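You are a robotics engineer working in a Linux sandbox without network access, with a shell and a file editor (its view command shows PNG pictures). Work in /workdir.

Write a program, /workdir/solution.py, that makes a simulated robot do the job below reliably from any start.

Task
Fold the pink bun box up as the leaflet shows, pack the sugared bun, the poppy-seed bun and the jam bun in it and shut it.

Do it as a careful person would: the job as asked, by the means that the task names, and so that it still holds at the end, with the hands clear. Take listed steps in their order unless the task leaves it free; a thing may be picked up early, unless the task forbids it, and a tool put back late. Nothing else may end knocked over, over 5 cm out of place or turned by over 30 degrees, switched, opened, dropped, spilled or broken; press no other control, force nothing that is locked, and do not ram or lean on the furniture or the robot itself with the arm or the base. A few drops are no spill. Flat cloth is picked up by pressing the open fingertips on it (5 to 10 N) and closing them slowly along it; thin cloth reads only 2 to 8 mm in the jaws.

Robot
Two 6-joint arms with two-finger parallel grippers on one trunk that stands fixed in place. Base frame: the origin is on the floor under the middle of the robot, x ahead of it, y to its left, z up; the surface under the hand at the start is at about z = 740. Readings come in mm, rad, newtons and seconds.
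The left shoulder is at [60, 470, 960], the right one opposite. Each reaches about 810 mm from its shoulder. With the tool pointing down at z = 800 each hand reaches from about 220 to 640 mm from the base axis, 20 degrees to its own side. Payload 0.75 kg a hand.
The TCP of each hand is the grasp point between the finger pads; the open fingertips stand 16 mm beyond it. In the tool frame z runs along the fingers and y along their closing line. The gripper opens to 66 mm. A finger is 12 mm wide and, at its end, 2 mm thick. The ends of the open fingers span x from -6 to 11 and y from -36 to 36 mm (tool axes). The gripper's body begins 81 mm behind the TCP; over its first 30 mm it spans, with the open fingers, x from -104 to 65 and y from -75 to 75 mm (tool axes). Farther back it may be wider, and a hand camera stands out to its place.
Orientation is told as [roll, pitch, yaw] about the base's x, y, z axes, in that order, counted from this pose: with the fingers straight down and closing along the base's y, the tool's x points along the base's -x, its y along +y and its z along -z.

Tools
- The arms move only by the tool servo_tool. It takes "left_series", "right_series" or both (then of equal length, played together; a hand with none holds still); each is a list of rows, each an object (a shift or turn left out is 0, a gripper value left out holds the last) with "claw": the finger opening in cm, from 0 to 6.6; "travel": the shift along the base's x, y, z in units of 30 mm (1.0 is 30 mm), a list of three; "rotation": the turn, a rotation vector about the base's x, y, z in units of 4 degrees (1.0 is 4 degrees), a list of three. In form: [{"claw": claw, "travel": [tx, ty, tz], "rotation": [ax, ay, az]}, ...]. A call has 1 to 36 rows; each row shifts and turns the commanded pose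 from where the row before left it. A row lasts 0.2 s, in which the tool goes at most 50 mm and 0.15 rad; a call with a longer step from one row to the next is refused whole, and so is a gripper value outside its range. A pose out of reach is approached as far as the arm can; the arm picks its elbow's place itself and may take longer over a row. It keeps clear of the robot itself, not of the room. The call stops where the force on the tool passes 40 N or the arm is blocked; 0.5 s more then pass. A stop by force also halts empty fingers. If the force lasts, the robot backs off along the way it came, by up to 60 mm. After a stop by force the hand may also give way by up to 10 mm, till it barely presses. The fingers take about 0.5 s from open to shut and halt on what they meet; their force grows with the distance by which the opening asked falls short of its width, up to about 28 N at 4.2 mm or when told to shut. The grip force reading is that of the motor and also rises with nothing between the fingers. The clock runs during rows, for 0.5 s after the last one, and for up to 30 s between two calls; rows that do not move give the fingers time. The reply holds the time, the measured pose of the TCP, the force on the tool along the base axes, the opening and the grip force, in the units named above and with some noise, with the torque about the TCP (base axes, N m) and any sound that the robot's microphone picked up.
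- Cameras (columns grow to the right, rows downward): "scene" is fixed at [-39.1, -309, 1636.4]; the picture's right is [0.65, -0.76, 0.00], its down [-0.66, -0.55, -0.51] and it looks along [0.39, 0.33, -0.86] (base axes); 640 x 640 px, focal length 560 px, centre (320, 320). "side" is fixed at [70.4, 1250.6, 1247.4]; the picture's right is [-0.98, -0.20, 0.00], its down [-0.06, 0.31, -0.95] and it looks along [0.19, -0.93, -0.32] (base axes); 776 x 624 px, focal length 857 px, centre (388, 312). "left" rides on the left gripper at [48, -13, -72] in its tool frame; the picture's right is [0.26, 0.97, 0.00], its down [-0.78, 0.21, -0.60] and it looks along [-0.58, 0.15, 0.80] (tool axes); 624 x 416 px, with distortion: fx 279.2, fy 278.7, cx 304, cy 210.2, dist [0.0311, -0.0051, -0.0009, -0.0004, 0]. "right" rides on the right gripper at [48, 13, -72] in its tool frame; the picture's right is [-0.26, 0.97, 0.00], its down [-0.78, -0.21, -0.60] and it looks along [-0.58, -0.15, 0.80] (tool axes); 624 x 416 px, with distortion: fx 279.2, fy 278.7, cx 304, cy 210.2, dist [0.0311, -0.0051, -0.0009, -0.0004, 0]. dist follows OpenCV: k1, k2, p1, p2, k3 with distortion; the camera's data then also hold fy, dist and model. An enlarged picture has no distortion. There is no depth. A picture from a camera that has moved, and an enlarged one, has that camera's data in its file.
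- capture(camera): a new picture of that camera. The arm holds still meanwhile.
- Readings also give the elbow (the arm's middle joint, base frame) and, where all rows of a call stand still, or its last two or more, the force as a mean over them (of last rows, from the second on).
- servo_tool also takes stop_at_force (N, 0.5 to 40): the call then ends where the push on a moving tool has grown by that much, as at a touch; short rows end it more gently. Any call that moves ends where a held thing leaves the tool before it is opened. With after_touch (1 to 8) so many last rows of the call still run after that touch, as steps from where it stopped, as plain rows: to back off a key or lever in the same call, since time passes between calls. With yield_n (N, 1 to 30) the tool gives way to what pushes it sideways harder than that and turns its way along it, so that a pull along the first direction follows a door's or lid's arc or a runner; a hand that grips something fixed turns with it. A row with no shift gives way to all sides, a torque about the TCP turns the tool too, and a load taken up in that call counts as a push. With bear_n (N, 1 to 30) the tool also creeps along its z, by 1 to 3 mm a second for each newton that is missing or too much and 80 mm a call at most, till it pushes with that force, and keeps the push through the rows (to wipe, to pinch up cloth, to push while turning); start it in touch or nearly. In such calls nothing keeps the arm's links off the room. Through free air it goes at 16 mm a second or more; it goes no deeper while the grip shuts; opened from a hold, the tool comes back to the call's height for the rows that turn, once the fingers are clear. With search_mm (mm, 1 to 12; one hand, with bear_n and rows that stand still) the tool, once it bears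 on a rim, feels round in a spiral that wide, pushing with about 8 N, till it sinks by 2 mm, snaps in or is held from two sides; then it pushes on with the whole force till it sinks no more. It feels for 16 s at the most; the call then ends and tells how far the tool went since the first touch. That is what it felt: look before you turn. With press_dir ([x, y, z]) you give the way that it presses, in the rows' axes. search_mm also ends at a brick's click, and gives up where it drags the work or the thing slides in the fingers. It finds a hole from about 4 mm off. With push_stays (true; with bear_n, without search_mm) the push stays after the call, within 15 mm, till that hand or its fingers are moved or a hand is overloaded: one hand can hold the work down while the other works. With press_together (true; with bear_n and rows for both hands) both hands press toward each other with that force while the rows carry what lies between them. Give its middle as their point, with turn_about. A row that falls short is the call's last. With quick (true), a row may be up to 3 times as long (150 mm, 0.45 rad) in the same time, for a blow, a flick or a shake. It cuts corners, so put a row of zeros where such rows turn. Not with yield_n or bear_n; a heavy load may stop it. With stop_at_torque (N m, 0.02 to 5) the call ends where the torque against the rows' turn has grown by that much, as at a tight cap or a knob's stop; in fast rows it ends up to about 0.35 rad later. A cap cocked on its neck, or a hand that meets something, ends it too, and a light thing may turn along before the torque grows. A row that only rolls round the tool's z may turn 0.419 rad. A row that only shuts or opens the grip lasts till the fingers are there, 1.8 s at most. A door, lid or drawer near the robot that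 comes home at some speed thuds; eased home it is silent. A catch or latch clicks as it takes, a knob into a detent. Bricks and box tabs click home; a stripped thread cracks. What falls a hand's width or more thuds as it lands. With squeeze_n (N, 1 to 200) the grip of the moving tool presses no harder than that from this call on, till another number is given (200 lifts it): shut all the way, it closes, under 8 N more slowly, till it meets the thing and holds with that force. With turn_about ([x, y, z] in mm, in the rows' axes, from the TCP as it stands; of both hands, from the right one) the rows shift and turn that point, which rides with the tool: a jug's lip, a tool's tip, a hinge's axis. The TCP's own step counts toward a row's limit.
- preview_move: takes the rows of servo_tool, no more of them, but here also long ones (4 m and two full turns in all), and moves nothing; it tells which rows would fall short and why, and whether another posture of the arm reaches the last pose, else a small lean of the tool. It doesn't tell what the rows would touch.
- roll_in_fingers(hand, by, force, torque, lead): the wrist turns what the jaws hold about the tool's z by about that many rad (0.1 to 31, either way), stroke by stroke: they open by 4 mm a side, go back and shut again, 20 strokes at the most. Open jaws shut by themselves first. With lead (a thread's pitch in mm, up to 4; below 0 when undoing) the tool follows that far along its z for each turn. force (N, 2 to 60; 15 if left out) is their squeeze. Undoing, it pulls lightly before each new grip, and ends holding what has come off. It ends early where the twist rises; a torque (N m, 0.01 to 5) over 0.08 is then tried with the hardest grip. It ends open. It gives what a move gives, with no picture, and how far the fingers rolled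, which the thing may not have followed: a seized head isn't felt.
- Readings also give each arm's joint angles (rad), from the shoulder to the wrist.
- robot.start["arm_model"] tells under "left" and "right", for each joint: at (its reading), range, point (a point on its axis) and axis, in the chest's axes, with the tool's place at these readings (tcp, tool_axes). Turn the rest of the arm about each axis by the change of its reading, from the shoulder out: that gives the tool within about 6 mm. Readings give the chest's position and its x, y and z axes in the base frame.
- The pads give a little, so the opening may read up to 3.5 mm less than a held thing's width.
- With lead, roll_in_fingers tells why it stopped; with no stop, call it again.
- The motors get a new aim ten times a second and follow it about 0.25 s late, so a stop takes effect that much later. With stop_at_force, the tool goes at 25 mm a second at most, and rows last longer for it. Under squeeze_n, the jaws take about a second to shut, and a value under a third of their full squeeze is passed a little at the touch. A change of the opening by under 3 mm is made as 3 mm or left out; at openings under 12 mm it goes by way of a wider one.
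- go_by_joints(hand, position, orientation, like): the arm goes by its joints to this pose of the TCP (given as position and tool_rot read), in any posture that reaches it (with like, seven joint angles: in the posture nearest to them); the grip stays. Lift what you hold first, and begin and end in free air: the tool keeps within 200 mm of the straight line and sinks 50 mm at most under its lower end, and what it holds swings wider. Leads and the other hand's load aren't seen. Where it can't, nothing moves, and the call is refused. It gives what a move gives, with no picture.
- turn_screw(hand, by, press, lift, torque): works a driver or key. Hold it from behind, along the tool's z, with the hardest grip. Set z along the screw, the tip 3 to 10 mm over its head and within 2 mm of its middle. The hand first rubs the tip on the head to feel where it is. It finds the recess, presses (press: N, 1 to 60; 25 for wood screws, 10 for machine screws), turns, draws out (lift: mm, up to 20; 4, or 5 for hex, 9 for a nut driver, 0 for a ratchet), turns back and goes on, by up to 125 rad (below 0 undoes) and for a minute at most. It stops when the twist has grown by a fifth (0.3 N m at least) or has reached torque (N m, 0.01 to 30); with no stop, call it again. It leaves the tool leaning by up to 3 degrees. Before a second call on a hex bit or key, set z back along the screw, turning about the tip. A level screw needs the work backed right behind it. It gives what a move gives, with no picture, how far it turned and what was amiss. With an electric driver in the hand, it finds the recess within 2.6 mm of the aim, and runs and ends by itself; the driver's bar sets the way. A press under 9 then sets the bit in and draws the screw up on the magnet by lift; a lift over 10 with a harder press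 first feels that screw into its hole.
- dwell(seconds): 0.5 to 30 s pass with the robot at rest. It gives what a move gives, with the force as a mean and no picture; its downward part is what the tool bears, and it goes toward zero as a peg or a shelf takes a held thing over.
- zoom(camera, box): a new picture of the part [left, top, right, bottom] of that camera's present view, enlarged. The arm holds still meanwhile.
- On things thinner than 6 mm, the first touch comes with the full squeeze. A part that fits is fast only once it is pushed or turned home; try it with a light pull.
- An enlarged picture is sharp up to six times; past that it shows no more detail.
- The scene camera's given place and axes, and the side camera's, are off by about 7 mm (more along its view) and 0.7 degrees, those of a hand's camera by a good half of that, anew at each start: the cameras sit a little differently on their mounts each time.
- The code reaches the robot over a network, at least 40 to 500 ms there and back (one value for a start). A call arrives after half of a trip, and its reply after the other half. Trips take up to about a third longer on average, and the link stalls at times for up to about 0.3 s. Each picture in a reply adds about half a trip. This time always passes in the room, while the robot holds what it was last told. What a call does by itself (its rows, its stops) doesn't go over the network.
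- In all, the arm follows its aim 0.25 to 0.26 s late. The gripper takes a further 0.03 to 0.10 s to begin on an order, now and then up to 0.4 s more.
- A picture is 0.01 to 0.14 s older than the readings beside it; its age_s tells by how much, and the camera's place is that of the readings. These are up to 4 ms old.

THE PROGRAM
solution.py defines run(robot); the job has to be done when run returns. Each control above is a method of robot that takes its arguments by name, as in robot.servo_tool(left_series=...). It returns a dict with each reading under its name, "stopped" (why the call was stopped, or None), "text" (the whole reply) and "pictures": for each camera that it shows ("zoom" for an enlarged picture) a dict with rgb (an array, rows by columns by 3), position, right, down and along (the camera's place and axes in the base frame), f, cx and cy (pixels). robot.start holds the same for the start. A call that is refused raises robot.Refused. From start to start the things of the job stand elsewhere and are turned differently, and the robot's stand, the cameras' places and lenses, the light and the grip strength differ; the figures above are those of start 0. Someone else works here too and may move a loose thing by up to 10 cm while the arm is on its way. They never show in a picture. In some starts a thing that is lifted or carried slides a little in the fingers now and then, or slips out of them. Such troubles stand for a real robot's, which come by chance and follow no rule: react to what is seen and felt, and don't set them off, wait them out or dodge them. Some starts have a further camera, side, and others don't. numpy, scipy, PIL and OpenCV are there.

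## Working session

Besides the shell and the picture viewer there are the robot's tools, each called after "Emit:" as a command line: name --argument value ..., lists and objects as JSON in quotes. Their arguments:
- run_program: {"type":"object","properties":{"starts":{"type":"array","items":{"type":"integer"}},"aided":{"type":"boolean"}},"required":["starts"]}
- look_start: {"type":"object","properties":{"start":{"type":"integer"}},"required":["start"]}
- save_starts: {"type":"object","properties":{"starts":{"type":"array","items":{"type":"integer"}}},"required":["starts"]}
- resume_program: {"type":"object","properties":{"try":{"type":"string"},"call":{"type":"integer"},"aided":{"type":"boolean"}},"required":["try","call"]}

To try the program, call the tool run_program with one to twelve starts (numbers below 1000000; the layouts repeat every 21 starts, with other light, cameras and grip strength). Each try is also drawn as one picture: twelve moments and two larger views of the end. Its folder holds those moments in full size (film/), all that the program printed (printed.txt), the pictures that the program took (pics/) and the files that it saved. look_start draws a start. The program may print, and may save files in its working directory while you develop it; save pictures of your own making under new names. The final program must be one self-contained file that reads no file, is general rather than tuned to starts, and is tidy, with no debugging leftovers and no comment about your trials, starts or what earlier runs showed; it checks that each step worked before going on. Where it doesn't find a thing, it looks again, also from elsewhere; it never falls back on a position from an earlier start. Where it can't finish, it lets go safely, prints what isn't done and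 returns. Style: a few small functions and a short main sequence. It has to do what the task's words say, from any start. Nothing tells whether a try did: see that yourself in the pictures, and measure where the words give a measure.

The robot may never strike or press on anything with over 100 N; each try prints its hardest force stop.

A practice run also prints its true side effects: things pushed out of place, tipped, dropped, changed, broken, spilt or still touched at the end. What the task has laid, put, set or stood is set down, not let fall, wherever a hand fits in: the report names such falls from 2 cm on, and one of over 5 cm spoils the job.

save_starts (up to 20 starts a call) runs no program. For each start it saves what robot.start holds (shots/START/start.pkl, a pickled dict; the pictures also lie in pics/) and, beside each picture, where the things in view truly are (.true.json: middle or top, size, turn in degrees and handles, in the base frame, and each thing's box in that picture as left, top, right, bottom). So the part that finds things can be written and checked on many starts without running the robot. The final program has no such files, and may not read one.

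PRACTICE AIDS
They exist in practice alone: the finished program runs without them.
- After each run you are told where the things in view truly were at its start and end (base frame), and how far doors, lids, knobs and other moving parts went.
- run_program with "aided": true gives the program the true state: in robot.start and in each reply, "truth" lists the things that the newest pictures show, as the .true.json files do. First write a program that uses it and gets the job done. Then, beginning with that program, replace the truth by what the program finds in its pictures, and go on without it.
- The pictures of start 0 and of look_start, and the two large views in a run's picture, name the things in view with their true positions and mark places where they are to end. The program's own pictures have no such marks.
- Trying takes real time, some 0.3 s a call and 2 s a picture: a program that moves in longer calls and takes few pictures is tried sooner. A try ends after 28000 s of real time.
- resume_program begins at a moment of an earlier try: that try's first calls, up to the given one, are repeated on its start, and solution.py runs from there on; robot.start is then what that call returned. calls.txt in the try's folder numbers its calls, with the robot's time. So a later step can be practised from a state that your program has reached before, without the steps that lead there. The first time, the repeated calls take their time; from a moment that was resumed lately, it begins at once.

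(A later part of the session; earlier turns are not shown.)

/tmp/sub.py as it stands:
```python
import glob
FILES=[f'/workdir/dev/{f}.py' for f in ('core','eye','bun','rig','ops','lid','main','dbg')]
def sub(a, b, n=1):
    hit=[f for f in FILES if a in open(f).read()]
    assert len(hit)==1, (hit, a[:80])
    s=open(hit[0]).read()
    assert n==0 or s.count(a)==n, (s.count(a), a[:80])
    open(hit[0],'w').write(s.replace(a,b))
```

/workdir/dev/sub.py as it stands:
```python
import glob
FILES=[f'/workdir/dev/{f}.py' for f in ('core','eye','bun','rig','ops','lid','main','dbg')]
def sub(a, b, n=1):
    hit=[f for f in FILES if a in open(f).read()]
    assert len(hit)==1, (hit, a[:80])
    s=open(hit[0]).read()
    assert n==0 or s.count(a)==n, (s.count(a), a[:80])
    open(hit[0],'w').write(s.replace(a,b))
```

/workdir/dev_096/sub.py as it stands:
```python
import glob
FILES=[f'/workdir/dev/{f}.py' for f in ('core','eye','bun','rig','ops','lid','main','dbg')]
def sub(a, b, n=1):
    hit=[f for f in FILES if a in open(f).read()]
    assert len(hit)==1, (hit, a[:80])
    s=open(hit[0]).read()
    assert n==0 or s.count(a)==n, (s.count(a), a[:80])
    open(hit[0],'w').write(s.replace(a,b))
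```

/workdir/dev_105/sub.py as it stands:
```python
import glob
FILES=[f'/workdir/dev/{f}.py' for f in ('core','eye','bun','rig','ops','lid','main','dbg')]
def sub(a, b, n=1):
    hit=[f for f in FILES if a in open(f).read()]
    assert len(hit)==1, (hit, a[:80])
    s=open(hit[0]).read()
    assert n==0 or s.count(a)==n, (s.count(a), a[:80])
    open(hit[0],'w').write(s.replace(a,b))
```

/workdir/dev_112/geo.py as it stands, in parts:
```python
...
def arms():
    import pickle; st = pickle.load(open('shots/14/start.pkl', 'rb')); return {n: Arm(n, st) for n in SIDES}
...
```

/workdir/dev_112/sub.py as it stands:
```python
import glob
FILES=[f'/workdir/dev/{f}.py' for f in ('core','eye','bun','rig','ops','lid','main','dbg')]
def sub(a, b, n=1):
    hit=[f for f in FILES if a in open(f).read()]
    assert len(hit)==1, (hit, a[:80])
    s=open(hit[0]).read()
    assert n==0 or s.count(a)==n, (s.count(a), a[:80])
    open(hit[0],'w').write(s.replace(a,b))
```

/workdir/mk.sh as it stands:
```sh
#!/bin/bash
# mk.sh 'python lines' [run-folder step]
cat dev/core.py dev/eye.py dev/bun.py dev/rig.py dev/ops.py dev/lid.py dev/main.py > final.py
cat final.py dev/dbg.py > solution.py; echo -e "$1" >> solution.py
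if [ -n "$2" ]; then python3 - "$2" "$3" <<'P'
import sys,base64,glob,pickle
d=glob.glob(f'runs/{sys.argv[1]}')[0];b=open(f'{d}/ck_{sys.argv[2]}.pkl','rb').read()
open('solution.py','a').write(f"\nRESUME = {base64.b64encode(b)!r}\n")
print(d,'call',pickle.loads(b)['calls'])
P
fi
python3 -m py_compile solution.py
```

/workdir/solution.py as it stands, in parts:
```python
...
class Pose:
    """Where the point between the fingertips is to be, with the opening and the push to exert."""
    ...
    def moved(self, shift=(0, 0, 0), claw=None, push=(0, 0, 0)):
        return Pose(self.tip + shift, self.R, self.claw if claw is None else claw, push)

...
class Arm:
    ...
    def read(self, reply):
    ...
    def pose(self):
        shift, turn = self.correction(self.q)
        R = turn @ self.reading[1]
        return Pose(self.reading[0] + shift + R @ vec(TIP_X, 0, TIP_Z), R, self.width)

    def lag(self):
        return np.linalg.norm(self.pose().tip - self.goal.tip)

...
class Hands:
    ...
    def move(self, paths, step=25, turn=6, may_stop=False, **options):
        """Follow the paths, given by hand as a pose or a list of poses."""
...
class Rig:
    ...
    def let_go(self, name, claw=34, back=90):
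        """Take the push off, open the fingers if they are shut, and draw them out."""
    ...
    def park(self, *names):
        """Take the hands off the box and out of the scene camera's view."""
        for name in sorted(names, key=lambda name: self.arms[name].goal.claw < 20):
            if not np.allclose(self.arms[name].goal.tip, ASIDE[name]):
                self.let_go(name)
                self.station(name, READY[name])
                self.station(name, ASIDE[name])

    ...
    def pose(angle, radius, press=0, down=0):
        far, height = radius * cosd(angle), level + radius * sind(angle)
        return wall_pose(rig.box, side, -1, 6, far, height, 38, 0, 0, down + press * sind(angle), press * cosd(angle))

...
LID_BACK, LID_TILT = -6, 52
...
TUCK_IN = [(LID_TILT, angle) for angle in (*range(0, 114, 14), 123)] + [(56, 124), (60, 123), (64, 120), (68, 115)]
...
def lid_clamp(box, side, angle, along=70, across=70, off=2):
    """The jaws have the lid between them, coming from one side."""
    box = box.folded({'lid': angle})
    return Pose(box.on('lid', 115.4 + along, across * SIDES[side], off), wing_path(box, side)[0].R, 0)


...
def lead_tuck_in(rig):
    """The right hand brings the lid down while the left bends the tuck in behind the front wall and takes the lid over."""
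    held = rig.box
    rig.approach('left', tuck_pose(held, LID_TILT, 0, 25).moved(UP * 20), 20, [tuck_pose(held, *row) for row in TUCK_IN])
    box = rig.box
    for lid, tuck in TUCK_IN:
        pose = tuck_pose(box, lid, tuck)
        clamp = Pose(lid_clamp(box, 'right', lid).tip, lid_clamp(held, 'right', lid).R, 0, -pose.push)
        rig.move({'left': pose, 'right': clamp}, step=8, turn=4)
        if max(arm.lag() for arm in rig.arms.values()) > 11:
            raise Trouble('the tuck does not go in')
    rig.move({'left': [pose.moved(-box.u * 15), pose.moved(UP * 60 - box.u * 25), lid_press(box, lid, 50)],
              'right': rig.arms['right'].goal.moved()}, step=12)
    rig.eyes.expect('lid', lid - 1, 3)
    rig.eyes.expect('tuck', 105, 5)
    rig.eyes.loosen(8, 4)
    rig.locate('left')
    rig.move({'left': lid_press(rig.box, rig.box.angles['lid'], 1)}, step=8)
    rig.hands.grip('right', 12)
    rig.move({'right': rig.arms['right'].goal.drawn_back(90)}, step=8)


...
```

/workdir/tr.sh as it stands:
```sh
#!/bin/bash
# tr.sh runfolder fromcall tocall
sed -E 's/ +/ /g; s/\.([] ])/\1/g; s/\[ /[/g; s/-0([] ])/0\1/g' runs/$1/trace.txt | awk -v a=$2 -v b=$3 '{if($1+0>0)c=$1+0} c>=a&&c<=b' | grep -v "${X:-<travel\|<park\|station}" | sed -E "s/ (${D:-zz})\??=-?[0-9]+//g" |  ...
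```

```bash
cd /workdir; X='zzz' D='lbe|lfe|lo|lt|li|rbe|rfe|ro|rt|ri' W=200 ./tr.sh 117_start257 862 875;  X='<travel\|<park\|station' D='lbe|lfe|lo|lt|li|rbe|rfe|ro|rt|ri' W=200 ./tr.sh 117_start257 899 905; X='<travel\|<park\|station\|settle' D='lbe|lfe|lo|lt|li|rbe|rfe|ro|rt|ri' W=200 ./tr.sh 117_start257 926 1035
```

```text
 862 lead_tuck_in<lead_tuck_in<shut_lid l tip[-52 -20 64] off[1 0 0] F[-2 1 -1] w0.0 r tip[-7 -70 100] off[6 0 13] F[0 -4 7] w5.3 | [354 61 745] -1 t5 front=89 back=91 lid=58 tuck=104 lw=96 rw=172
 TROUBLE 862 lead_tuck_in<lead_tuck_in<shut_lid the tuck does not go in | [354 61 745] -1 t5 front=89 back=91 lid=58 tuck=104 lw=96 rw=172
 865 let_go<park<withdraw l tip[-54 -22 64] off[-1 -2 1] F[-1 -2 0] w0.0 | [354 61 745] -1 t5 front=87 back=91 lid=58 tuck=102 lw=96 rw=172
 866 grip<let_go<park<withdraw l tip[-55 -22 64] off[-2 -2 1] F[-1 -1 0] w34.0 | [354 61 745] -1 t5 front=86 back=91 lid=58 tuck=101 lw=96 rw=172
 867 let_go<park<withdraw l tip[-69 -22 151] off[0 -2 -1] F[0 -2 0] w34.0 | [354 62 746] -1 t5 front=85 back=91 lid=58 tuck=100 lw=96 rw=172
 868 rise<station<park l tip[-69 -21 200] off[0 -1 0] F[0 0 -1] w66.0 | [354 62 746] -1 t5 front=85 back=91 lid=58 tuck=99 lw=96 rw=172
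 870 rise<station<park l tip[-62 344 281] off[-1 0 1] F[-1 0 0] w66.0 | [353 63 746] -1 t6 front=85 back=91 lid=59 tuck=99 lw=96 rw=172
 872 let_go<park<withdraw r tip[-13 -69 88] off[0 1 2] F[0 0 0] w4.3 | [347 61 742] -1 t1 front=89 back=91 lid=66 tuck=61 lw=96 rw=172
 873 grip<let_go<park<withdraw r tip[-11 -69 95] off[2 1 8] F[0 0 3] w33.3 | [345 61 741] -2 t0 front=89 back=91 lid=50 tuck=60 lw=96 rw=135
 874 let_go<park<withdraw r tip[-25 -159 95] off[0 0 3] F[0 1 0] w34.6 | [329 -6 741] -7 t0 front=89 back=91 lid=43 tuck=60 lw=96 rw=103
 875 rise<station<park r tip[-24 -160 200] off[1 -1 0] F[1 1 -2] w66.0 | [329 -5 741] -7 t0 front=89 back=91 lid=36 tuck=60 lw=96 rw=103
 899 look<look<roll_wing<take_right_wing right True 123 / 136 s1 err[2 -1 0] lw-5 lt+4
 900 settle<roll_wing<take_right_wing r tip[40 -125 138] off[2 -3 -2] F[0 -1 -1] w2.6 | [329 -5 741] -7 t0 front=89 back=91 lid=36 tuck=60 lw=96 rw=103
 901 settle<roll_wing<take_right_wing r tip[38 -123 142] off[1 -1 2] F[-2 0 0] w2.6 | [329 -5 741] -7 t0 front=89 back=91 lid=36 tuck=60 lw=96 rw=103
 902 settle<roll_wing<take_right_wing r tip[39 -124 138] off[1 -2 -2] F[0 0 -1] w2.6 | [329 -5 741] -7 t0 front=89 back=91 lid=36 tuck=60 lw=96 rw=103
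 903 settle<roll_wing<take_right_wing r tip[40 -122 140] off[2 0 0] F[-1 -1 0] w2.6 | [329 -5 741] -7 t0 front=89 back=91 lid=36 tuck=60 lw=96 rw=103
 904 settle<roll_wing<take_right_wing r tip[37 -121 140] off[-1 1 0] F[0 0 -1] w2.6 | [329 -5 741] -7 t0 front=89 back=91 lid=36 tuck=60 lw=96 rw=103
 905 roll_wing<take_right_wing<shut_lid r tip[9 -71 118] off[1 -1 1] F[2 -1 -2] w8.6 | [332 8 741] -8 t0 front=90 back=91 lid=34 tuck=60 lw=96 rw=156
 926 lead_tuck_in<lead_tuck_in<shut_lid l tip[-55 -20 95] off[0 0 -1] F[-3 4 -1] w0.0 r tip[-7 -69 103] off[-2 1 0] F[0 -3 0] w2.6 | [339 86 741] 2 t0 front=90 back=91 lid=52 tuck=98 lw=96 rw=172
 927 lead_tuck_in<lead_tuck_in<shut_lid l tip[-54 -21 97] off[1 -1 1] F[-1 -4 1] w0.0 r tip[-6 -69 105] off[-1 1 1] F[2 1 0] w2.6 | [340 86 741] 1 t0 front=90 back=91 lid=51 tuck=96 lw=96 rw=172
 928 lead_tuck_in<lead_tuck_in<shut_lid l tip[-55 -19 95] off[0 1 -1] F[-1 1 0] w0.0 r tip[-6 -69 104] off[-2 1 0] F[3 1 0] w2.6 | [340 86 741] 1 t0 front=90 back=91 lid=52 tuck=98 lw=96 rw=172
 929 lead_tuck_in<lead_tuck_in<shut_lid l tip[-56 -19 89] off[2 1 1] F[-1 -1 1] w0.0 r tip[-10 -69 101] off[-2 1 2] F[0 -1 2] w2.6 | [340 85 742] 1 t1 front=90 back=91 lid=55 tuck=100 lw=96 rw=172
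 930 lead_tuck_in<lead_tuck_in<shut_lid l tip[-57 -19 81] off[2 1 1] F[-1 0 0] w0.0 r tip[-11 -69 95] off[-1 1 0] F[3 1 0] w2.6 | [342 86 741] 1 t0 front=90 back=91 lid=60 tuck=97 lw=96 rw=172
 931 lead_tuck_in<lead_tuck_in<shut_lid l tip[-57 -18 74] off[3 2 1] F[-3 2 0] w0.0 r tip[-12 -69 91] off[0 1 1] F[2 -1 0] w2.6 | [342 86 741] 0 t0 front=90 back=91 lid=63 tuck=96 lw=96 rw=172
 932 lead_tuck_in<lead_tuck_in<shut_lid l tip[-58 -17 66] off[3 3 1] F[-1 2 1] w0.0 r tip[-14 -69 88] off[0 1 2] F[3 0 0] w2.6 | [344 86 742] 0 t1 front=90 back=91 lid=66 tuck=96 lw=96 rw=172
 933 lead_tuck_in<lead_tuck_in<shut_lid l tip[-12 0 142] off[0 0 0] F[1 -3 0] w0.0 r tip[-15 -69 86] off[-1 1 0] F[0 0 0] w2.6 | [342 86 741] 0 t0 front=90 back=91 lid=68 tuck=61 lw=96 rw=172
 934 look<locate<lead_tuck_in<lead_tuck_in left True 58 / 77 s18 err[2 -2 1] tuck+44 lw-5 lt+4
 935 lead_tuck_in<lead_tuck_in<shut_lid l tip[-28 -2 97] off[2 -2 2] F[2 -3 4] w0.0 | [342 85 741] 0 t0 front=90 back=91 lid=69 tuck=61 lw=96 rw=172
 936 grip<lead_tuck_in<lead_tuck_in<shut_lid r tip[-15 -83 86] off[-1 1 0] F[0 0 -1] w12.2 | [342 85 741] 0 t0 front=90 back=91 lid=69 tuck=61 lw=96 rw=161
 937 lead_tuck_in<lead_tuck_in<shut_lid r tip[-27 -170 92] off[-3 4 0] F[-1 1 0] w11.9 | [342 85 741] 0 t0 front=90 back=91 lid=69 tuck=60 lw=96 rw=103
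 938 press_lid<shut_lid l tip[-31 0 91] off[1 0 2] F[-1 2 -1] w0.0 | [341 86 741] 0 t0 front=90 back=91 lid=73 tuck=60 lw=96 rw=103
 939 press_lid<shut_lid l tip[-34 0 80] off[0 0 0] F[1 -2 0] w0.0 | [341 86 741] 0 t0 front=90 back=91 lid=80 tuck=60 lw=96 rw=103
 940 press_lid<shut_lid l tip[-36 2 70] off[0 2 -1] F[0 -1 1] w0.0 | [341 86 741] 0 t0 front=90 back=91 lid=86 tuck=58 lw=96 rw=103
 941 press_lid<shut_lid l tip[-35 0 67] off[1 0 4] F[-2 4 7] w0.0 | [341 85 741] 0 t0 front=91 back=91 lid=88 tuck=48 lw=96 rw=103
 942 press_lid<shut_lid l tip[-35 -1 67] off[1 -1 5] F[0 1 10] w0.0 | [341 84 741] 0 t0 front=91 back=91 lid=88 tuck=46 lw=96 rw=103
 943 press_lid<shut_lid l tip[-35 -1 66] off[1 -1 5] F[-2 2 11] w0.0 | [341 84 741] 0 t0 front=91 back=91 lid=88 tuck=44 lw=96 rw=103
 945 press_lid<shut_lid l tip[-37 1 153] off[1 1 1] F[0 1 -1] w66.0 | [341 85 741] 0 t0 front=91 back=91 lid=55 tuck=48 lw=96 rw=103
 SEARCH<check 948 1s [337 84 1] err[-4 -1 1] tuck+44 lw-4 lt+5 rw-11
 948 look<check<press_lid<shut_lid left False 41 / 87 s44 err[-4 -1 1] tuck+44 lw-4 lt+5 rw-11
 948 look<check<press_lid<shut_lid scene True 142 / 189 s46 err[1 -2 0] tuck+44 lw-4 lt+5 rw-11
 TROUBLE 948 check<press_lid<shut_lid the lid does not stay folded | [341 85 741] 0 t0 front=91 back=91 lid=55 tuck=48 lw=96 rw=103
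 SEARCH<review 973 3s [343 84 0] err[2 -1 0] 
 973 look<review left True 87 / 88 s0 err[2 0 0] 
 973 look<review right True 78 / 80 s0 err[2 -1 0] 
 973 look<review scene True 205 / 206 s1 err[2 -1 0] 
 981 look<look<roll_wing<take_right_wing right True 101 / 118 s3 err[2 -1 0] lt+5 li-4 rw-13
 987 roll_wing<take_right_wing<shut_lid r tip[-7 -69 100] off[0 0 1] F[-1 -1 -1] w8.6 | [344 108 741] -3 t0 front=91 back=91 lid=53 tuck=49 lw=96 rw=129
 988 grip<clamp<take_right_wing<shut_lid r tip[-7 -69 100] off[0 0 1] F[0 0 0] w2.0 | [344 108 741] -3 t0 front=91 back=91 lid=56 tuck=49 lw=96 rw=172
 989 take_right_wing<shut_lid r tip[-8 -69 100] off[0 1 1] F[-1 -1 0] w1.7 | [344 108 741] -3 t0 front=91 back=91 lid=56 tuck=49 lw=96 rw=172
 992 tilt_lid<shut_lid r tip[-3 -94 104] off[-1 2 1] F[-1 -1 0] w1.7 | [340 84 741] 1 t0 front=91 back=91 lid=52 tuck=49 lw=96 rw=172
 999 look<locate<approach<lead_tuck_in left False 20 / 58 s15 err[0 -26 3] lt+5
 1000 look<locate<approach<lead_tuck_in scene True 162 / 165 s1 err[1 -4 0] lt+5
 1001 lead_tuck_in<lead_tuck_in<shut_lid l tip[-57 -18 151] off[1 2 -1] F[0 1 -1] w0.0 r tip[-2 -71 104] off[3 -1 1] F[0 0 -1] w1.7 | [342 104 741] 0 t0 front=91 back=91 lid=52 tuck=49 lw=96 rw=172
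 1002 lead_tuck_in<lead_tuck_in<shut_lid l tip[-64 -18 142] off[0 2 -2] F[0 1 -1] w0.0 r tip[-3 -70 104] off[2 0 1] F[-1 -2 1] w1.7 | [342 104 741] 0 t0 front=91 back=91 lid=52 tuck=49 lw=96 rw=172
 1003 lead_tuck_in<lead_tuck_in<shut_lid l tip[-68 -18 133] off[0 2 -1] F[-1 2 -1] w0.0 r tip[-2 -70 105] off[2 0 1] F[0 0 -1] w1.7 | [342 104 741] 0 t0 front=91 back=91 lid=52 tuck=49 lw=96 rw=172
 1004 lead_tuck_in<lead_tuck_in<shut_lid l tip[-71 -17 124] off[-2 3 0] F[-1 3 -1] w0.0 r tip[-2 -70 105] off[2 0 1] F[0 0 0] w1.7 | [342 105 741] 0 t0 front=91 back=91 lid=52 tuck=49 lw=96 rw=172
 1005 lead_tuck_in<lead_tuck_in<shut_lid l tip[-68 -19 116] off[-1 1 1] F[-1 0 0] w0.0 r tip[-4 -69 105] off[1 1 2] F[0 0 0] w1.7 | [340 105 741] 0 t0 front=91 back=91 lid=52 tuck=56 lw=96 rw=172
 1006 lead_tuck_in<lead_tuck_in<shut_lid l tip[-65 -19 109] off[0 1 2] F[-1 0 0] w0.0 r tip[-5 -69 104] off[-1 1 1] F[0 0 -3] w1.7 | [339 106 741] 0 t0 front=91 back=91 lid=52 tuck=69 lw=96 rw=172
 1007 lead_tuck_in<lead_tuck_in<shut_lid l tip[-59 -21 104] off[1 -1 3] F[-1 -2 1] w0.0 r tip[-5 -69 104] off[0 1 1] F[1 -1 0] w1.7 | [340 106 741] 0 t0 front=91 back=90 lid=52 tuck=82 lw=96 rw=172
 1008 lead_tuck_in<lead_tuck_in<shut_lid l tip[-52 -19 97] off[2 1 2] F[-1 0 -1] w0.0 r tip[-4 -69 104] off[0 1 0] F[1 -1 0] w1.7 | [344 106 741] -2 t0 front=91 back=90 lid=53 tuck=95 lw=96 rw=172
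 1009 lead_tuck_in<lead_tuck_in<shut_lid l tip[-45 -19 92] off[1 1 1] F[-1 -3 1] w0.0 r tip[-6 -69 105] off[-2 1 1] F[1 -1 -1] w1.7 | [348 105 742] -6 t0 front=91 back=90 lid=53 tuck=108 lw=96 rw=172
 1010 lead_tuck_in<lead_tuck_in<shut_lid l tip[-37 -17 91] off[2 3 2] F[-3 3 0] w0.0 r tip[-5 -69 104] off[-1 1 1] F[1 -2 -2] w2.0 | [356 104 741] -10 t0 front=91 back=90 lid=53 tuck=112 lw=96 rw=171
 1011 lead_tuck_in<lead_tuck_in<shut_lid l tip[-38 -15 82] off[2 5 1] F[-3 3 -1] w0.0 r tip[-7 -68 99] off[0 2 0] F[3 0 0] w2.0 | [358 104 741] -10 t0 front=91 back=90 lid=57 tuck=112 lw=96 rw=171
 1012 lead_tuck_in<lead_tuck_in<shut_lid l tip[-38 -19 78] off[4 1 3] F[-1 -3 0] w0.0 r tip[-10 -68 95] off[0 2 0] F[4 1 -3] w2.0 | [359 103 741] -12 t0 front=91 back=90 lid=61 tuck=113 lw=96 rw=171
 1013 lead_tuck_in<lead_tuck_in<shut_lid l tip[-41 -16 70] off[3 4 1] F[-3 2 0] w0.0 r tip[-14 -68 92] off[-3 2 1] F[2 0 -1] w2.0 | [361 102 741] -14 t0 front=91 back=90 lid=65 tuck=109 lw=96 rw=171
 1014 lead_tuck_in<lead_tuck_in<shut_lid l tip[-42 -15 63] off[6 5 1] F[-1 2 0] w0.0 r tip[-15 -69 86] off[-1 1 0] F[0 -3 0] w2.0 | [363 100 741] -14 t0 front=90 back=91 lid=69 tuck=104 lw=96 rw=171
 1015 lead_tuck_in<lead_tuck_in<shut_lid l tip[-13 2 141] off[-2 2 -1] F[-2 3 -1] w0.0 r tip[-14 -68 87] off[0 2 1] F[1 0 -1] w1.7 | [364 100 741] -15 t0 front=89 back=90 lid=69 tuck=103 lw=96 rw=171
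 1016 look<locate<lead_tuck_in<lead_tuck_in left False 3 / 77 s18 err[-22 -20 16] lt+5
 1017 look<locate<lead_tuck_in<lead_tuck_in scene True 112 / 165 s14 err[0 -2 2] lw-4 lt+5
 1018 lead_tuck_in<lead_tuck_in<shut_lid l tip[-28 -1 98] off[0 -1 2] F[3 -2 1] w0.0 | [364 99 742] -15 t1 front=89 back=90 lid=71 tuck=102 lw=96 rw=171
 1019 grip<lead_tuck_in<lead_tuck_in<shut_lid r tip[-13 -92 87] off[-1 2 1] F[-1 -1 0] w11.9 | [366 104 741] -15 t0 front=89 back=90 lid=71 tuck=102 lw=96 rw=108
 1020 lead_tuck_in<lead_tuck_in<shut_lid r tip[0 -180 94] off[0 2 2] F[0 0 -1] w11.9 | [366 104 741] -15 t0 front=89 back=90 lid=71 tuck=102 lw=96 rw=103
 1021 press_lid<shut_lid l tip[-32 2 89] off[-1 2 0] F[-1 2 0] w0.0 | [366 104 741] -15 t0 front=89 back=90 lid=76 tuck=100 lw=96 rw=103
 1022 press_lid<shut_lid l tip[-35 2 81] off[-1 2 0] F[-2 2 0] w0.0 | [366 104 741] -15 t0 front=89 back=90 lid=81 tuck=97 lw=96 rw=103
 1023 press_lid<shut_lid l tip[-36 3 69] off[-1 3 -2] F[0 0 0] w0.0 | [365 105 741] -15 t0 front=89 back=91 lid=87 tuck=92 lw=96 rw=103
 1024 press_lid<shut_lid l tip[-38 4 61] off[-3 4 -3] F[0 1 0] w0.0 | [365 105 741] -15 t0 front=89 back=91 lid=91 tuck=88 lw=96 rw=103
 1025 press_lid<shut_lid l tip[-38 3 61] off[-3 3 -1] F[-1 1 5] w0.0 | [365 105 741] -15 t0 front=89 back=91 lid=92 tuck=88 lw=96 rw=103
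 1026 press_lid<shut_lid l tip[-38 3 61] off[-2 3 -2] F[-3 2 8] w0.0 | [366 104 741] -15 t0 front=89 back=91 lid=92 tuck=88 lw=96 rw=103
 1028 press_lid<shut_lid l tip[-37 1 153] off[0 1 1] F[1 0 -1] w66.0 | [366 104 741] -15 t0 front=89 back=91 lid=92 tuck=88 lw=96 rw=103
 SEARCH<check 1031 1s [367 103 -14] err[1 -1 1] tuck+4 lw-4 lt+5 li-4 rw-11
 1031 look<check<press_lid<shut_lid left True 87 / 87 s0 err[1 -1 0] tuck+4 lw-4 lt+5 li-4 rw-11
 1031 look<check<press_lid<shut_lid scene True 171 / 176 s0 err[1 -1 0] tuck+4 lw-4 lt+5 li-4 rw-11
```

```bash
cd /workdir; cat > /tmp/e.py <<'E'
exec(open('/workdir/dev/sub.py').read())
sub('''        clamp = Pose(lid_clamp(box, 'right', lid).tip, lid_clamp(held, 'right', lid).R, 0, -pose.push)
        rig.move({'left': pose, 'right': clamp}, step=8, turn=4)
        if max(arm.lag() for arm in rig.arms.values()) > 11:
''','''        rig.move({'left': pose, 'right': lid_clamp(held, 'right', lid).moved(push=-pose.push)}, step=8, turn=4)
        if max(arm.lag() for arm in rig.arms.values()) > 11:
            rig.park('left')
            rig.move({'right': lid_clamp(held, 'right', LID_TILT - 15)}, step=8, turn=4)
            rig.let_go('right', 12)
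''')
E
python3 /tmp/e.py; ./mk.sh 'MAX_TROUBLES = 6' 115_start257 13; cat >> solution.py <<'E'
_lead = lead_tuck_in; GOOD = list(TUCK_IN)
def lead_tuck_in(rig):
    TUCK_IN[:] = [(l, min(t, (108, 999)[min(len(rig.troubles), 1)])) for l, t in GOOD]
    _lead(rig)
E
```

```text
runs/115_start257 call 795
```

Emit:
resume_program --try "115_start257" --call 795 --aided true

```text
start 257: the program ran to its end; ended at 1813 s after 86 calls; force stops 0; side effects: none; picture: runs/118_start257/film.png
truly, at the start (base frame, mm): pink bun box middle [301.0, 163.0, 741.0], turned -117.0 degrees; sugared bun middle [413.0, -176.0, 762.0], turned 8.0 degrees; pink bun box inside top [305.0, 161.0, 742.0], turned -117.0 degrees; poppy-seed bun middle [426.0, -260.0, 762.0], turned 78.0 degrees; jam bun middle [438.0, -344.0, 762.0], turned 148.0 degrees; pink bun box back wall middle [377.0, 125.0, 741.0], turned to -0.0 degrees (shut 90.0, open 0.0); pink bun box right back ear middle [318.0, 12.0, 741.0], turned to 0.0 degrees (shut 90.0, open 0.0); pink bun box lid middle [451.0, 87.0, 741.0], turned to -0.0 degrees (shut 90.0, open 0.0); bun platter middle [426.0, -260.0, 745.0], turned -172.0 degrees; pink bun box right outer wall middle [239.0, 41.0, 741.0], turned to -0.0 degrees (shut 90.0, open 0.0); pink bun box right lid wing middle [397.0, -21.0, 741.0], turned to 0.0 degrees (shut 90.0, open 0.0); pink bun box right wall top middle [224.0, 11.0, 741.0], turned to 0.0 degrees (shut 90.0, open 0.0); pink bun box front wall middle [226.0, 201.0, 741.0], turned to 0.0 degrees (shut 90.0, open 0.0); pink bun box left back ear middle [433.0, 239.0, 741.0], turned to 0.0 degrees (shut 90.0, open 0.0); pink bun box right inner wall middle [209.0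, -18.0, 741.0], turned to 0.0 degrees (shut 90.0, open 0.0); pink bun box right front ear middle [170.0, 87.0, 741.0], turned to -0.0 degrees (shut 90.0, open 0.0)
truly, at the end (base frame, mm): pink bun box middle [345.0, 58.0, 741.0], turned -90.0 degrees; poppy-seed bun middle [356.0, -1.0, 754.0], turned 89.0 degrees; jam bun middle [340.0, 59.0, 754.0], turned 146.0 degrees; checked towel middle [319.0, 572.0, 760.0], its own corners [[289.0, 641.0, 741.0], [413.0, 591.0, 741.0], [435.0, 497.0, 741.0], [216.0, 552.0, 742.0]], 22% lying open
truly, parts that move: pink bun box back wall turns from 90 (shut) to 0 (open) degrees: -0 at the start, -0 to 91.2 on the way, 91.1 at the end; pink bun box right back ear turns from 90 (shut) to 0 (open) degrees: 0 at the start, 0 to 89.5 on the way, 89.5 at the end; pink bun box lid turns from 90 (shut) to 0 (open) degrees: -0 at the start, -5.5 to 91.2 on the way, 91.1 at the end; pink bun box right outer wall turns from 90 (shut) to 0 (open) degrees: -0 at the start, -0 to 89.6 on the way, 89.6 at the end; pink bun box right lid wing turns from 90 (shut) to 0 (open) degrees: 0 at the start, 0 to 172 on the way, 102.6 at the end; pink bun box right wall top turns from 90 (shut) to 0 (open) degrees: 0 at the start, 0 to 92.3 on the way, 91.4 at the end; pink bun box front wall turns from 90 (shut) to 0 (open) degrees: 0 at the start, 0 to 90.3 on the way, 89.3 at the end; pink bun box left back ear turns from 90 (shut) to 0 (open) degrees: 0 at the start, 0 to 0 on the way, 0 at the end
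```

```bash
cd /workdir; cat runs/118_start257/log.txt | cut -c1-200;  X='<travel\|station\|settle' D='lbe|lfe|lo|lt|li|rbe|rfe|ro|rt|ri' W=200 ./tr.sh 118_start257 852 945
```

```text
   825 look<look<roll_wing<fold_wings left False 28 / 54 s2 err[ 2. -0.  1.] lt+4
OK 14 c=881 t=1813 [345.  58. 741.] 0 t0 front?=89 back?=91 lid?=91 tuck?=88 lw?=96 lbe?=90 lfe?=90 lo?=90 lt?=86 li?=94 rw?=103 rbe?=90 rfe?=90 ro?=90 rt?=91 ri?=88 | err[1. 0. 0.] 
 852 lead_tuck_in<lead_tuck_in<shut_lid l tip[-50 -23 93] off[-2 -3 0] F[-2 2 0] w0.0 r tip[-5 -71 102] off[0 -1 -1] F[2 -1 1] w4.6 | [344 59 741] 0 t0 front=90 back=91 lid=52 tuck=102 lw=96 rw=172
 853 lead_tuck_in<lead_tuck_in<shut_lid l tip[-48 -23 92] off[0 -3 0] F[-2 -2 0] w0.0 r tip[-4 -71 103] off[1 -1 0] F[3 0 -1] w4.6 | [345 59 741] 0 t0 front=90 back=91 lid=52 tuck=104 lw=96 rw=172
 854 lead_tuck_in<lead_tuck_in<shut_lid l tip[-48 -21 86] off[2 -1 0] F[0 -3 1] w0.0 r tip[-6 -71 102] off[1 -1 3] F[3 0 0] w4.6 | [348 58 742] -1 t2 front=90 back=91 lid=54 tuck=106 lw=96 rw=172
 855 lead_tuck_in<lead_tuck_in<shut_lid l tip[-49 -20 77] off[2 0 -1] F[-1 -1 0] w0.0 r tip[-8 -70 99] off[1 0 4] F[-1 -2 3] w4.6 | [349 59 743] 0 t2 front=90 back=91 lid=57 tuck=107 lw=96 rw=172
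 856 lead_tuck_in<lead_tuck_in<shut_lid l tip[-50 -18 70] off[2 2 0] F[-3 0 -1] w0.0 r tip[-11 -70 92] off[1 0 2] F[2 -1 0] w4.6 | [347 59 742] 0 t1 front=90 back=91 lid=62 tuck=106 lw=96 rw=172
 857 lead_tuck_in<lead_tuck_in<shut_lid l tip[-49 -19 63] off[3 1 -1] F[-2 0 -2] w0.0 r tip[-12 -70 89] off[1 0 3] F[2 -1 1] w4.6 | [349 59 743] 0 t2 front=90 back=91 lid=66 tuck=107 lw=96 rw=172
 858 lead_tuck_in<lead_tuck_in<shut_lid l tip[-9 0 142] off[2 0 -1] F[1 -2 -1] w0.0 r tip[-13 -70 87] off[0 0 1] F[0 0 0] w4.6 | [346 59 742] 0 t1 front=89 back=91 lid=66 tuck=104 lw=96 rw=172
 859 look<locate<lead_tuck_in<lead_tuck_in left True 74 / 77 s0 err[1 -1 1] front+4 lw-6 lt+4
 860 lead_tuck_in<lead_tuck_in<shut_lid l tip[-27 0 99] off[2 0 3] F[0 0 3] w0.0 | [346 58 741] 0 t0 front=89 back=91 lid=68 tuck=104 lw=96 rw=172
 861 grip<lead_tuck_in<lead_tuck_in<shut_lid r tip[-14 -71 87] off[1 0 1] F[1 0 -1] w12.5 | [346 58 741] 0 t0 front=89 back=91 lid=68 tuck=104 lw=96 rw=169
 862 lead_tuck_in<lead_tuck_in<shut_lid r tip[-24 -158 95] off[0 2 4] F[-1 0 1] w12.5 | [346 58 741] 0 t0 front=89 back=91 lid=68 tuck=104 lw=96 rw=103
 863 press_lid<shut_lid l tip[-30 1 92] off[1 1 2] F[-2 5 0] w0.0 | [345 59 741] 0 t0 front=89 back=91 lid=73 tuck=102 lw=96 rw=103
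 864 press_lid<shut_lid l tip[-33 1 79] off[0 1 -2] F[0 0 0] w0.0 | [345 59 741] 0 t0 front=89 back=91 lid=80 tuck=98 lw=96 rw=103
 865 press_lid<shut_lid l tip[-34 0 69] off[1 0 -2] F[-1 3 2] w0.0 | [345 59 741] 0 t0 front=89 back=91 lid=86 tuck=93 lw=96 rw=103
 866 press_lid<shut_lid l tip[-35 0 61] off[0 0 -3] F[-1 3 1] w0.0 | [345 59 741] 0 t0 front=89 back=91 lid=91 tuck=88 lw=96 rw=103
 867 press_lid<shut_lid l tip[-35 0 61] off[0 0 -1] F[-1 4 2] w0.0 | [345 58 741] 0 t0 front=89 back=91 lid=91 tuck=88 lw=96 rw=103
 868 press_lid<shut_lid l tip[-35 0 61] off[0 0 -1] F[-1 3 5] w0.0 | [345 58 741] 0 t0 front=89 back=91 lid=91 tuck=88 lw=96 rw=103
 870 press_lid<shut_lid l tip[-35 0 154] off[1 0 2] F[0 3 0] w66.0 | [345 58 741] 0 t0 front=89 back=91 lid=91 tuck=88 lw=96 rw=103
 SEARCH<check 873 1s [346 59 0] err[1 1 0] tuck+4 lw-4 lt+4 rw-11
 873 look<check<press_lid<shut_lid left True 89 / 89 s0 err[2 0 0] tuck+4 lw-4 lt+4 rw-11
 873 look<check<press_lid<shut_lid scene True 178 / 178 s0 err[1 0 0] tuck+4 lw-4 lt+4 rw-11
OK 14 c=881 t=1813 [345 58 741] 0 t0 front?=89 back?=91 lid?=91 tuck?=88 lw?=96 rw?=103 | err[1 0 0] 
```

```bash
cd /workdir; sed -i 's/(108, 999)/(103, 999)/' solution.py
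```

```text
(no output)
```

Emit:
resume_program --try "115_start257" --call 795 --aided true

```text
start 257: the program ran to its end; ended at 2041 s after 203 calls; force stops 0; side effects: none; picture: runs/119_start257/film.png
truly, at the start (base frame, mm): pink bun box middle [301.0, 163.0, 741.0], turned -117.0 degrees; sugared bun middle [413.0, -176.0, 762.0], turned 8.0 degrees; pink bun box inside top [305.0, 161.0, 742.0], turned -117.0 degrees; poppy-seed bun middle [426.0, -260.0, 762.0], turned 78.0 degrees; jam bun middle [438.0, -344.0, 762.0], turned 148.0 degrees; pink bun box back wall middle [377.0, 125.0, 741.0], turned to -0.0 degrees (shut 90.0, open 0.0); pink bun box right back ear middle [318.0, 12.0, 741.0], turned to 0.0 degrees (shut 90.0, open 0.0); pink bun box lid middle [451.0, 87.0, 741.0], turned to -0.0 degrees (shut 90.0, open 0.0); bun platter middle [426.0, -260.0, 745.0], turned -172.0 degrees; pink bun box right outer wall middle [239.0, 41.0, 741.0], turned to -0.0 degrees (shut 90.0, open 0.0); pink bun box right lid wing middle [397.0, -21.0, 741.0], turned to 0.0 degrees (shut 90.0, open 0.0); pink bun box right wall top middle [224.0, 11.0, 741.0], turned to 0.0 degrees (shut 90.0, open 0.0); pink bun box front wall middle [226.0, 201.0, 741.0], turned to 0.0 degrees (shut 90.0, open 0.0); pink bun box left back ear middle [433.0, 239.0, 741.0], turned to 0.0 degrees (shut 90.0, open 0.0); pink bun box right inner wall middle [209.0, -18.0, 741.0], turned to 0.0 degrees (shut 90.0, open 0.0); pink bun box right front ear middle [170.0, 87.0, 741.0], turned to -0.0 degrees (shut 90.0, open 0.0)
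truly, at the end (base frame, mm): pink bun box middle [377.0, 69.0, 741.0], turned -112.0 degrees; poppy-seed bun middle [367.0, 8.0, 754.0], turned 67.0 degrees; jam bun middle [375.0, 70.0, 754.0], turned 122.0 degrees; checked towel middle [319.0, 572.0, 760.0], its own corners [[289.0, 641.0, 741.0], [413.0, 591.0, 741.0], [435.0, 497.0, 741.0], [216.0, 552.0, 742.0]], 22% lying open
truly, parts that move: pink bun box back wall turns from 90 (shut) to 0 (open) degrees: -0 at the start, -0 to 91.3 on the way, 90.7 at the end; pink bun box right back ear turns from 90 (shut) to 0 (open) degrees: 0 at the start, 0 to 89.8 on the way, 89.5 at the end; pink bun box lid turns from 90 (shut) to 0 (open) degrees: -0 at the start, -6.1 to 87.7 on the way, 55.3 at the end; pink bun box right outer wall turns from 90 (shut) to 0 (open) degrees: -0 at the start, -0 to 89.6 on the way, 89.6 at the end; pink bun box right lid wing turns from 90 (shut) to 0 (open) degrees: 0 at the start, 0 to 172 on the way, 103.2 at the end; pink bun box right wall top turns from 90 (shut) to 0 (open) degrees: 0 at the start, 0 to 92.3 on the way, 91.1 at the end; pink bun box front wall turns from 90 (shut) to 0 (open) degrees: 0 at the start, 0 to 91.3 on the way, 90.6 at the end; pink bun box left back ear turns from 90 (shut) to 0 (open) degrees: 0 at the start, 0 to 0 on the way, 0 at the end
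```

```bash
cd /workdir; cat runs/119_start257/log.txt | cut -c1-200;  X='<travel\|station\|settle' D='lbe|lfe|lo|lt|li|rbe|rfe|ro|rt|ri' W=200 ./tr.sh 119_start257 855 935
```

```text
   827 look<look<roll_wing<fold_wings left False 28 / 52 s2 err[ 2. -1.  0.] lt+4
   871 look<check<press_lid<shut_lid left False 43 / 87 s44 err[-2. -0.  1.] tuck+45 lw-6 lt+4 rw-11
  TROUBLE 871 check<press_lid<shut_lid the lid does not stay folded | [346.  57. 741.] -2 t0 front=91 back=91 lid=55 tuck=47 lw=98 lbe?=90 lfe?=90 lo=90 lt=86 li?=93 rw=103 rbe=90 rfe?=90 ro=90 rt=91 
   SEARCH<review 896 3s [348.  57.  -2.] err[2. 0. 0.] 
   920 look<locate<approach<lead_tuck_in left False 23 / 55 s9 err[-11. -22.   9.] lw-7 lt+4
   937 look<locate<lead_tuck_in<lead_tuck_in left False 10 / 81 s27 err[-25.   8.  18.] tuck+46 lw-8 lt+4
   938 look<locate<lead_tuck_in<lead_tuck_in scene False 30 / 156 s67 err[-25.   8.  18.] tuck+46 lw-8 lt+4
   SEARCH<locate 938 0s [346.  76. -32.] err[-31.   7. -10.] tuck+46 lw-8 lt+4
   938 look<locate<lead_tuck_in<lead_tuck_in scene False 48 / 170 s58 err[-31.   7. -10.] tuck+46 lw-8 lt+4
   938 look<locate<lead_tuck_in<lead_tuck_in left False 14 / 72 s18 err[-31.   7. -10.] tuck+46 lw-8 lt+4
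  TROUBLE 938 locate<lead_tuck_in<lead_tuck_in the box is not to be seen | [377.  69. 741.] -22 t0 front=91 back=91 lid=70 tuck=60 lw=97 lbe?=90 lfe?=90 lo=90 lt=86 li?=94 rw=170 rbe=90 rfe?=90 ro=90 
   SEARCH<review 966 3s [380.  68. -22.] err[ 3. -1. -0.] 
  TROUBLE 966 travel<travel<take_right_wing the right hand cannot reach its work | [377.  69. 741.] -22 t0 front?=91 back?=91 lid?=55 tuck?=59 lw?=97 lbe?=90 lfe?=90 lo?=90 lt?=86 li?=94 rw?=103 rbe?=
   SEARCH<review 983 3s [380.  69. -22.] err[ 3. -0. -0.] 
  TROUBLE 983 travel<travel<take_right_wing the right hand cannot reach its work | [377.  69. 741.] -22 t0 front?=91 back?=91 lid?=55 tuck?=59 lw?=97 lbe?=90 lfe?=90 lo?=90 lt?=86 li?=94 rw?=103 rbe?=
   SEARCH<review 998 3s [380.  68. -22.] err[ 3. -1. -0.] 
  TROUBLE 998 travel<travel<take_right_wing the right hand cannot reach its work | [377.  69. 741.] -22 t0 front?=91 back?=91 lid?=55 tuck?=59 lw?=97 lbe?=90 lfe?=90 lo?=90 lt?=86 li?=94 rw?=103 rbe?=
FAILED 14 shut the lid
 855 lead_tuck_in<lead_tuck_in<shut_lid l tip[-54 -18 65] off[2 2 1] F[-3 4 0] w0.0 r tip[-11 -72 87] off[4 -1 1] F[2 0 -1] w4.3 | [351 58 742] -2 t1 front=91 back=91 lid=67 tuck=98 lw=98 rw=172
 856 lead_tuck_in<lead_tuck_in<shut_lid l tip[-11 -2 143] off[0 -2 0] F[1 -2 -1] w0.0 r tip[-12 -72 88] off[3 -1 2] F[-1 -1 -1] w4.3 | [351 58 743] -2 t2 front=91 back=91 lid=66 tuck=58 lw=98 rw=172
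 857 look<locate<lead_tuck_in<lead_tuck_in left True 46 / 75 s23 err[0 -1 0] tuck+47 lw-6 lt+4
 858 lead_tuck_in<lead_tuck_in<shut_lid l tip[-25 -2 100] off[4 -2 3] F[2 -2 1] w0.0 | [350 57 742] -2 t1 front=91 back=91 lid=66 tuck=58 lw=98 rw=172
 859 grip<lead_tuck_in<lead_tuck_in<shut_lid r tip[-15 -72 87] off[2 -1 1] F[-1 -1 0] w12.5 | [348 58 741] -2 t0 front=91 back=91 lid=66 tuck=58 lw=98 rw=164
 860 lead_tuck_in<lead_tuck_in<shut_lid r tip[-24 -159 93] off[-1 1 1] F[0 0 0] w12.2 | [348 58 741] -2 t0 front=91 back=91 lid=66 tuck=58 lw=98 rw=103
 861 press_lid<shut_lid l tip[-29 -1 91] off[2 -1 1] F[2 -4 0] w0.0 | [348 58 741] -2 t0 front=91 back=91 lid=73 tuck=58 lw=98 rw=103
 862 press_lid<shut_lid l tip[-32 0 81] off[2 0 0] F[-1 1 0] w0.0 | [347 59 741] -2 t0 front=91 back=91 lid=79 tuck=58 lw=98 rw=103
 863 press_lid<shut_lid l tip[-34 1 70] off[1 1 -1] F[1 -1 1] w0.0 | [347 59 741] -2 t0 front=91 back=91 lid=86 tuck=58 lw=98 rw=103
 864 press_lid<shut_lid l tip[-34 0 67] off[2 0 3] F[-2 4 2] w0.0 | [347 59 741] -2 t0 front=91 back=91 lid=88 tuck=50 lw=98 rw=103
 865 press_lid<shut_lid l tip[-33 -2 67] off[2 -2 4] F[-1 2 8] w0.0 | [347 57 741] -2 t0 front=91 back=91 lid=88 tuck=49 lw=98 rw=103
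 866 press_lid<shut_lid l tip[-33 -2 67] off[2 -2 4] F[-1 3 7] w0.0 | [347 57 741] -2 t0 front=91 back=91 lid=88 tuck=46 lw=98 rw=103
 868 press_lid<shut_lid l tip[-37 -2 154] off[0 -2 2] F[1 -2 0] w66.0 | [346 57 741] -2 t0 front=91 back=91 lid=55 tuck=47 lw=98 rw=103
 SEARCH<check 871 1s [344 57 -1] err[-2 0 1] tuck+45 lw-6 lt+4 rw-11
 871 look<check<press_lid<shut_lid left False 43 / 87 s44 err[-2 0 1] tuck+45 lw-6 lt+4 rw-11
 871 look<check<press_lid<shut_lid scene True 142 / 195 s51 err[2 -1 0] tuck+45 lw-6 lt+4 rw-11
 TROUBLE 871 check<press_lid<shut_lid the lid does not stay folded | [346 57 741] -2 t0 front=91 back=91 lid=55 tuck=47 lw=98 rw=103
 SEARCH<review 896 3s [348 57 -2] err[2 0 0] 
 896 look<review left True 101 / 103 s0 err[3 1 0] 
 896 look<review right True 75 / 79 s0 err[3 0 0] 
 896 look<review scene True 209 / 210 s1 err[3 0 0] 
 903 look<look<roll_wing<take_right_wing right True 129 / 138 s0 err[3 -1 0] lw-7 lt+4 rw-6
 909 roll_wing<take_right_wing<shut_lid r tip[-8 -70 98] off[0 0 -1] F[0 0 0] w8.9 | [355 77 741] -6 t0 front=91 back=91 lid=56 tuck=47 lw=98 rw=136
 910 grip<clamp<take_right_wing<shut_lid r tip[-7 -69 99] off[1 0 -1] F[0 0 0] w2.3 | [355 77 741] -6 t0 front=91 back=91 lid=58 tuck=47 lw=98 rw=172
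 911 take_right_wing<shut_lid r tip[-7 -69 100] off[1 1 1] F[0 -1 2] w2.0 | [355 77 741] -6 t0 front=91 back=91 lid=57 tuck=47 lw=98 rw=172
 914 tilt_lid<shut_lid r tip[-7 -67 103] off[-1 2 0] F[0 0 1] w2.3 | [352 80 741] -5 t0 front=91 back=91 lid=54 tuck=47 lw=98 rw=172
 920 look<locate<approach<lead_tuck_in left False 23 / 55 s9 err[-11 -22 9] lw-7 lt+4
 921 look<locate<approach<lead_tuck_in scene True 198 / 201 s1 err[0 -3 1] lw-8 lt+4
 922 lead_tuck_in<lead_tuck_in<shut_lid l tip[-60 -22 152] off[0 -2 1] F[2 -4 0] w0.0 r tip[-6 -89 103] off[-2 1 0] F[0 0 -1] w2.0 | [351 80 741] -5 t0 front=91 back=91 lid=53 tuck=47 lw=98 rw=172
 923 lead_tuck_in<lead_tuck_in<shut_lid l tip[-64 -19 143] off[2 1 0] F[0 2 -1] w0.0 r tip[-5 -89 104] off[-1 1 1] F[-2 -2 0] w2.0 | [351 80 741] -5 t0 front=91 back=90 lid=54 tuck=47 lw=98 rw=172
 924 lead_tuck_in<lead_tuck_in<shut_lid l tip[-68 -20 133] off[1 0 -1] F[2 -3 0] w0.0 r tip[-5 -89 104] off[-1 1 1] F[-1 -1 1] w2.0 | [351 80 741] -5 t0 front=91 back=90 lid=53 tuck=47 lw=98 rw=172
 925 lead_tuck_in<lead_tuck_in<shut_lid l tip[-69 -18 123] off[1 2 0] F[0 1 -1] w0.0 r tip[-5 -89 104] off[-1 1 1] F[0 -1 0] w2.0 | [351 80 741] -5 t0 front=91 back=90 lid=53 tuck=47 lw=98 rw=172
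 926 lead_tuck_in<lead_tuck_in<shut_lid l tip[-68 -20 113] off[0 0 -1] F[1 -4 0] w0.0 r tip[-6 -89 104] off[-2 1 0] F[-2 -3 1] w2.0 | [350 81 741] -4 t0 front=91 back=90 lid=54 tuck=56 lw=98 rw=172
 927 lead_tuck_in<lead_tuck_in<shut_lid l tip[-65 -19 106] off[0 1 0] F[-3 2 0] w0.0 r tip[-6 -89 104] off[-2 1 0] F[-1 -2 -1] w2.0 | [350 81 741] -5 t0 front=91 back=90 lid=54 tuck=68 lw=97 rw=172
 928 lead_tuck_in<lead_tuck_in<shut_lid l tip[-60 -20 100] off[1 0 1] F[-2 4 0] w0.0 r tip[-6 -89 104] off[-2 1 0] F[2 -1 -1] w2.0 | [350 81 741] -5 t0 front=91 back=90 lid=54 tuck=83 lw=97 rw=172
 929 lead_tuck_in<lead_tuck_in<shut_lid l tip[-53 -21 94] off[1 -1 0] F[-1 0 1] w0.0 r tip[-5 -89 104] off[-1 1 1] F[1 0 1] w2.0 | [354 80 741] -6 t0 front=91 back=90 lid=54 tuck=95 lw=97 rw=172
 930 lead_tuck_in<lead_tuck_in<shut_lid l tip[-45 -20 91] off[1 0 1] F[-2 1 0] w0.0 r tip[-7 -89 104] off[-3 1 0] F[0 -2 2] w2.3 | [360 79 741] -11 t0 front=91 back=90 lid=54 tuck=102 lw=97 rw=171
 931 lead_tuck_in<lead_tuck_in<shut_lid l tip[-37 -19 90] off[3 1 3] F[-5 4 1] w0.0 r tip[-7 -89 103] off[-3 1 0] F[2 0 0] w2.6 | [371 76 741] -18 t0 front=91 back=90 lid=54 tuck=102 lw=97 rw=168
 932 lead_tuck_in<lead_tuck_in<shut_lid l tip[-38 -18 83] off[4 2 2] F[-3 2 0] w0.0 r tip[-11 -89 97] off[-4 1 -2] F[1 0 -1] w2.6 | [372 74 741] -18 t0 front=91 back=90 lid=60 tuck=101 lw=97 rw=167
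 933 lead_tuck_in<lead_tuck_in<shut_lid l tip[-38 -16 76] off[5 4 2] F[-4 5 1] w0.0 r tip[-13 -89 93] off[-4 2 -2] F[3 0 -2] w2.6 | [374 73 741] -20 t0 front=91 back=91 lid=64 tuck=99 lw=97 rw=168
 934 lead_tuck_in<lead_tuck_in<shut_lid l tip[-40 -16 70] off[5 4 2] F[-3 4 0] w0.0 r tip[-14 -89 90] off[-3 2 -1] F[3 -1 1] w2.6 | [377 71 741] -22 t0 front=91 back=91 lid=66 tuck=93 lw=97 rw=169
 935 lead_tuck_in<lead_tuck_in<shut_lid l tip[-44 -17 62] off[5 3 1] F[0 0 0] w0.0 r tip[-16 -90 85] off[-4 1 -1] F[1 0 -1] w2.3 | [377 69 741] -22 t0 front=91 back=91 lid=70 tuck=88 lw=97 rw=170
```

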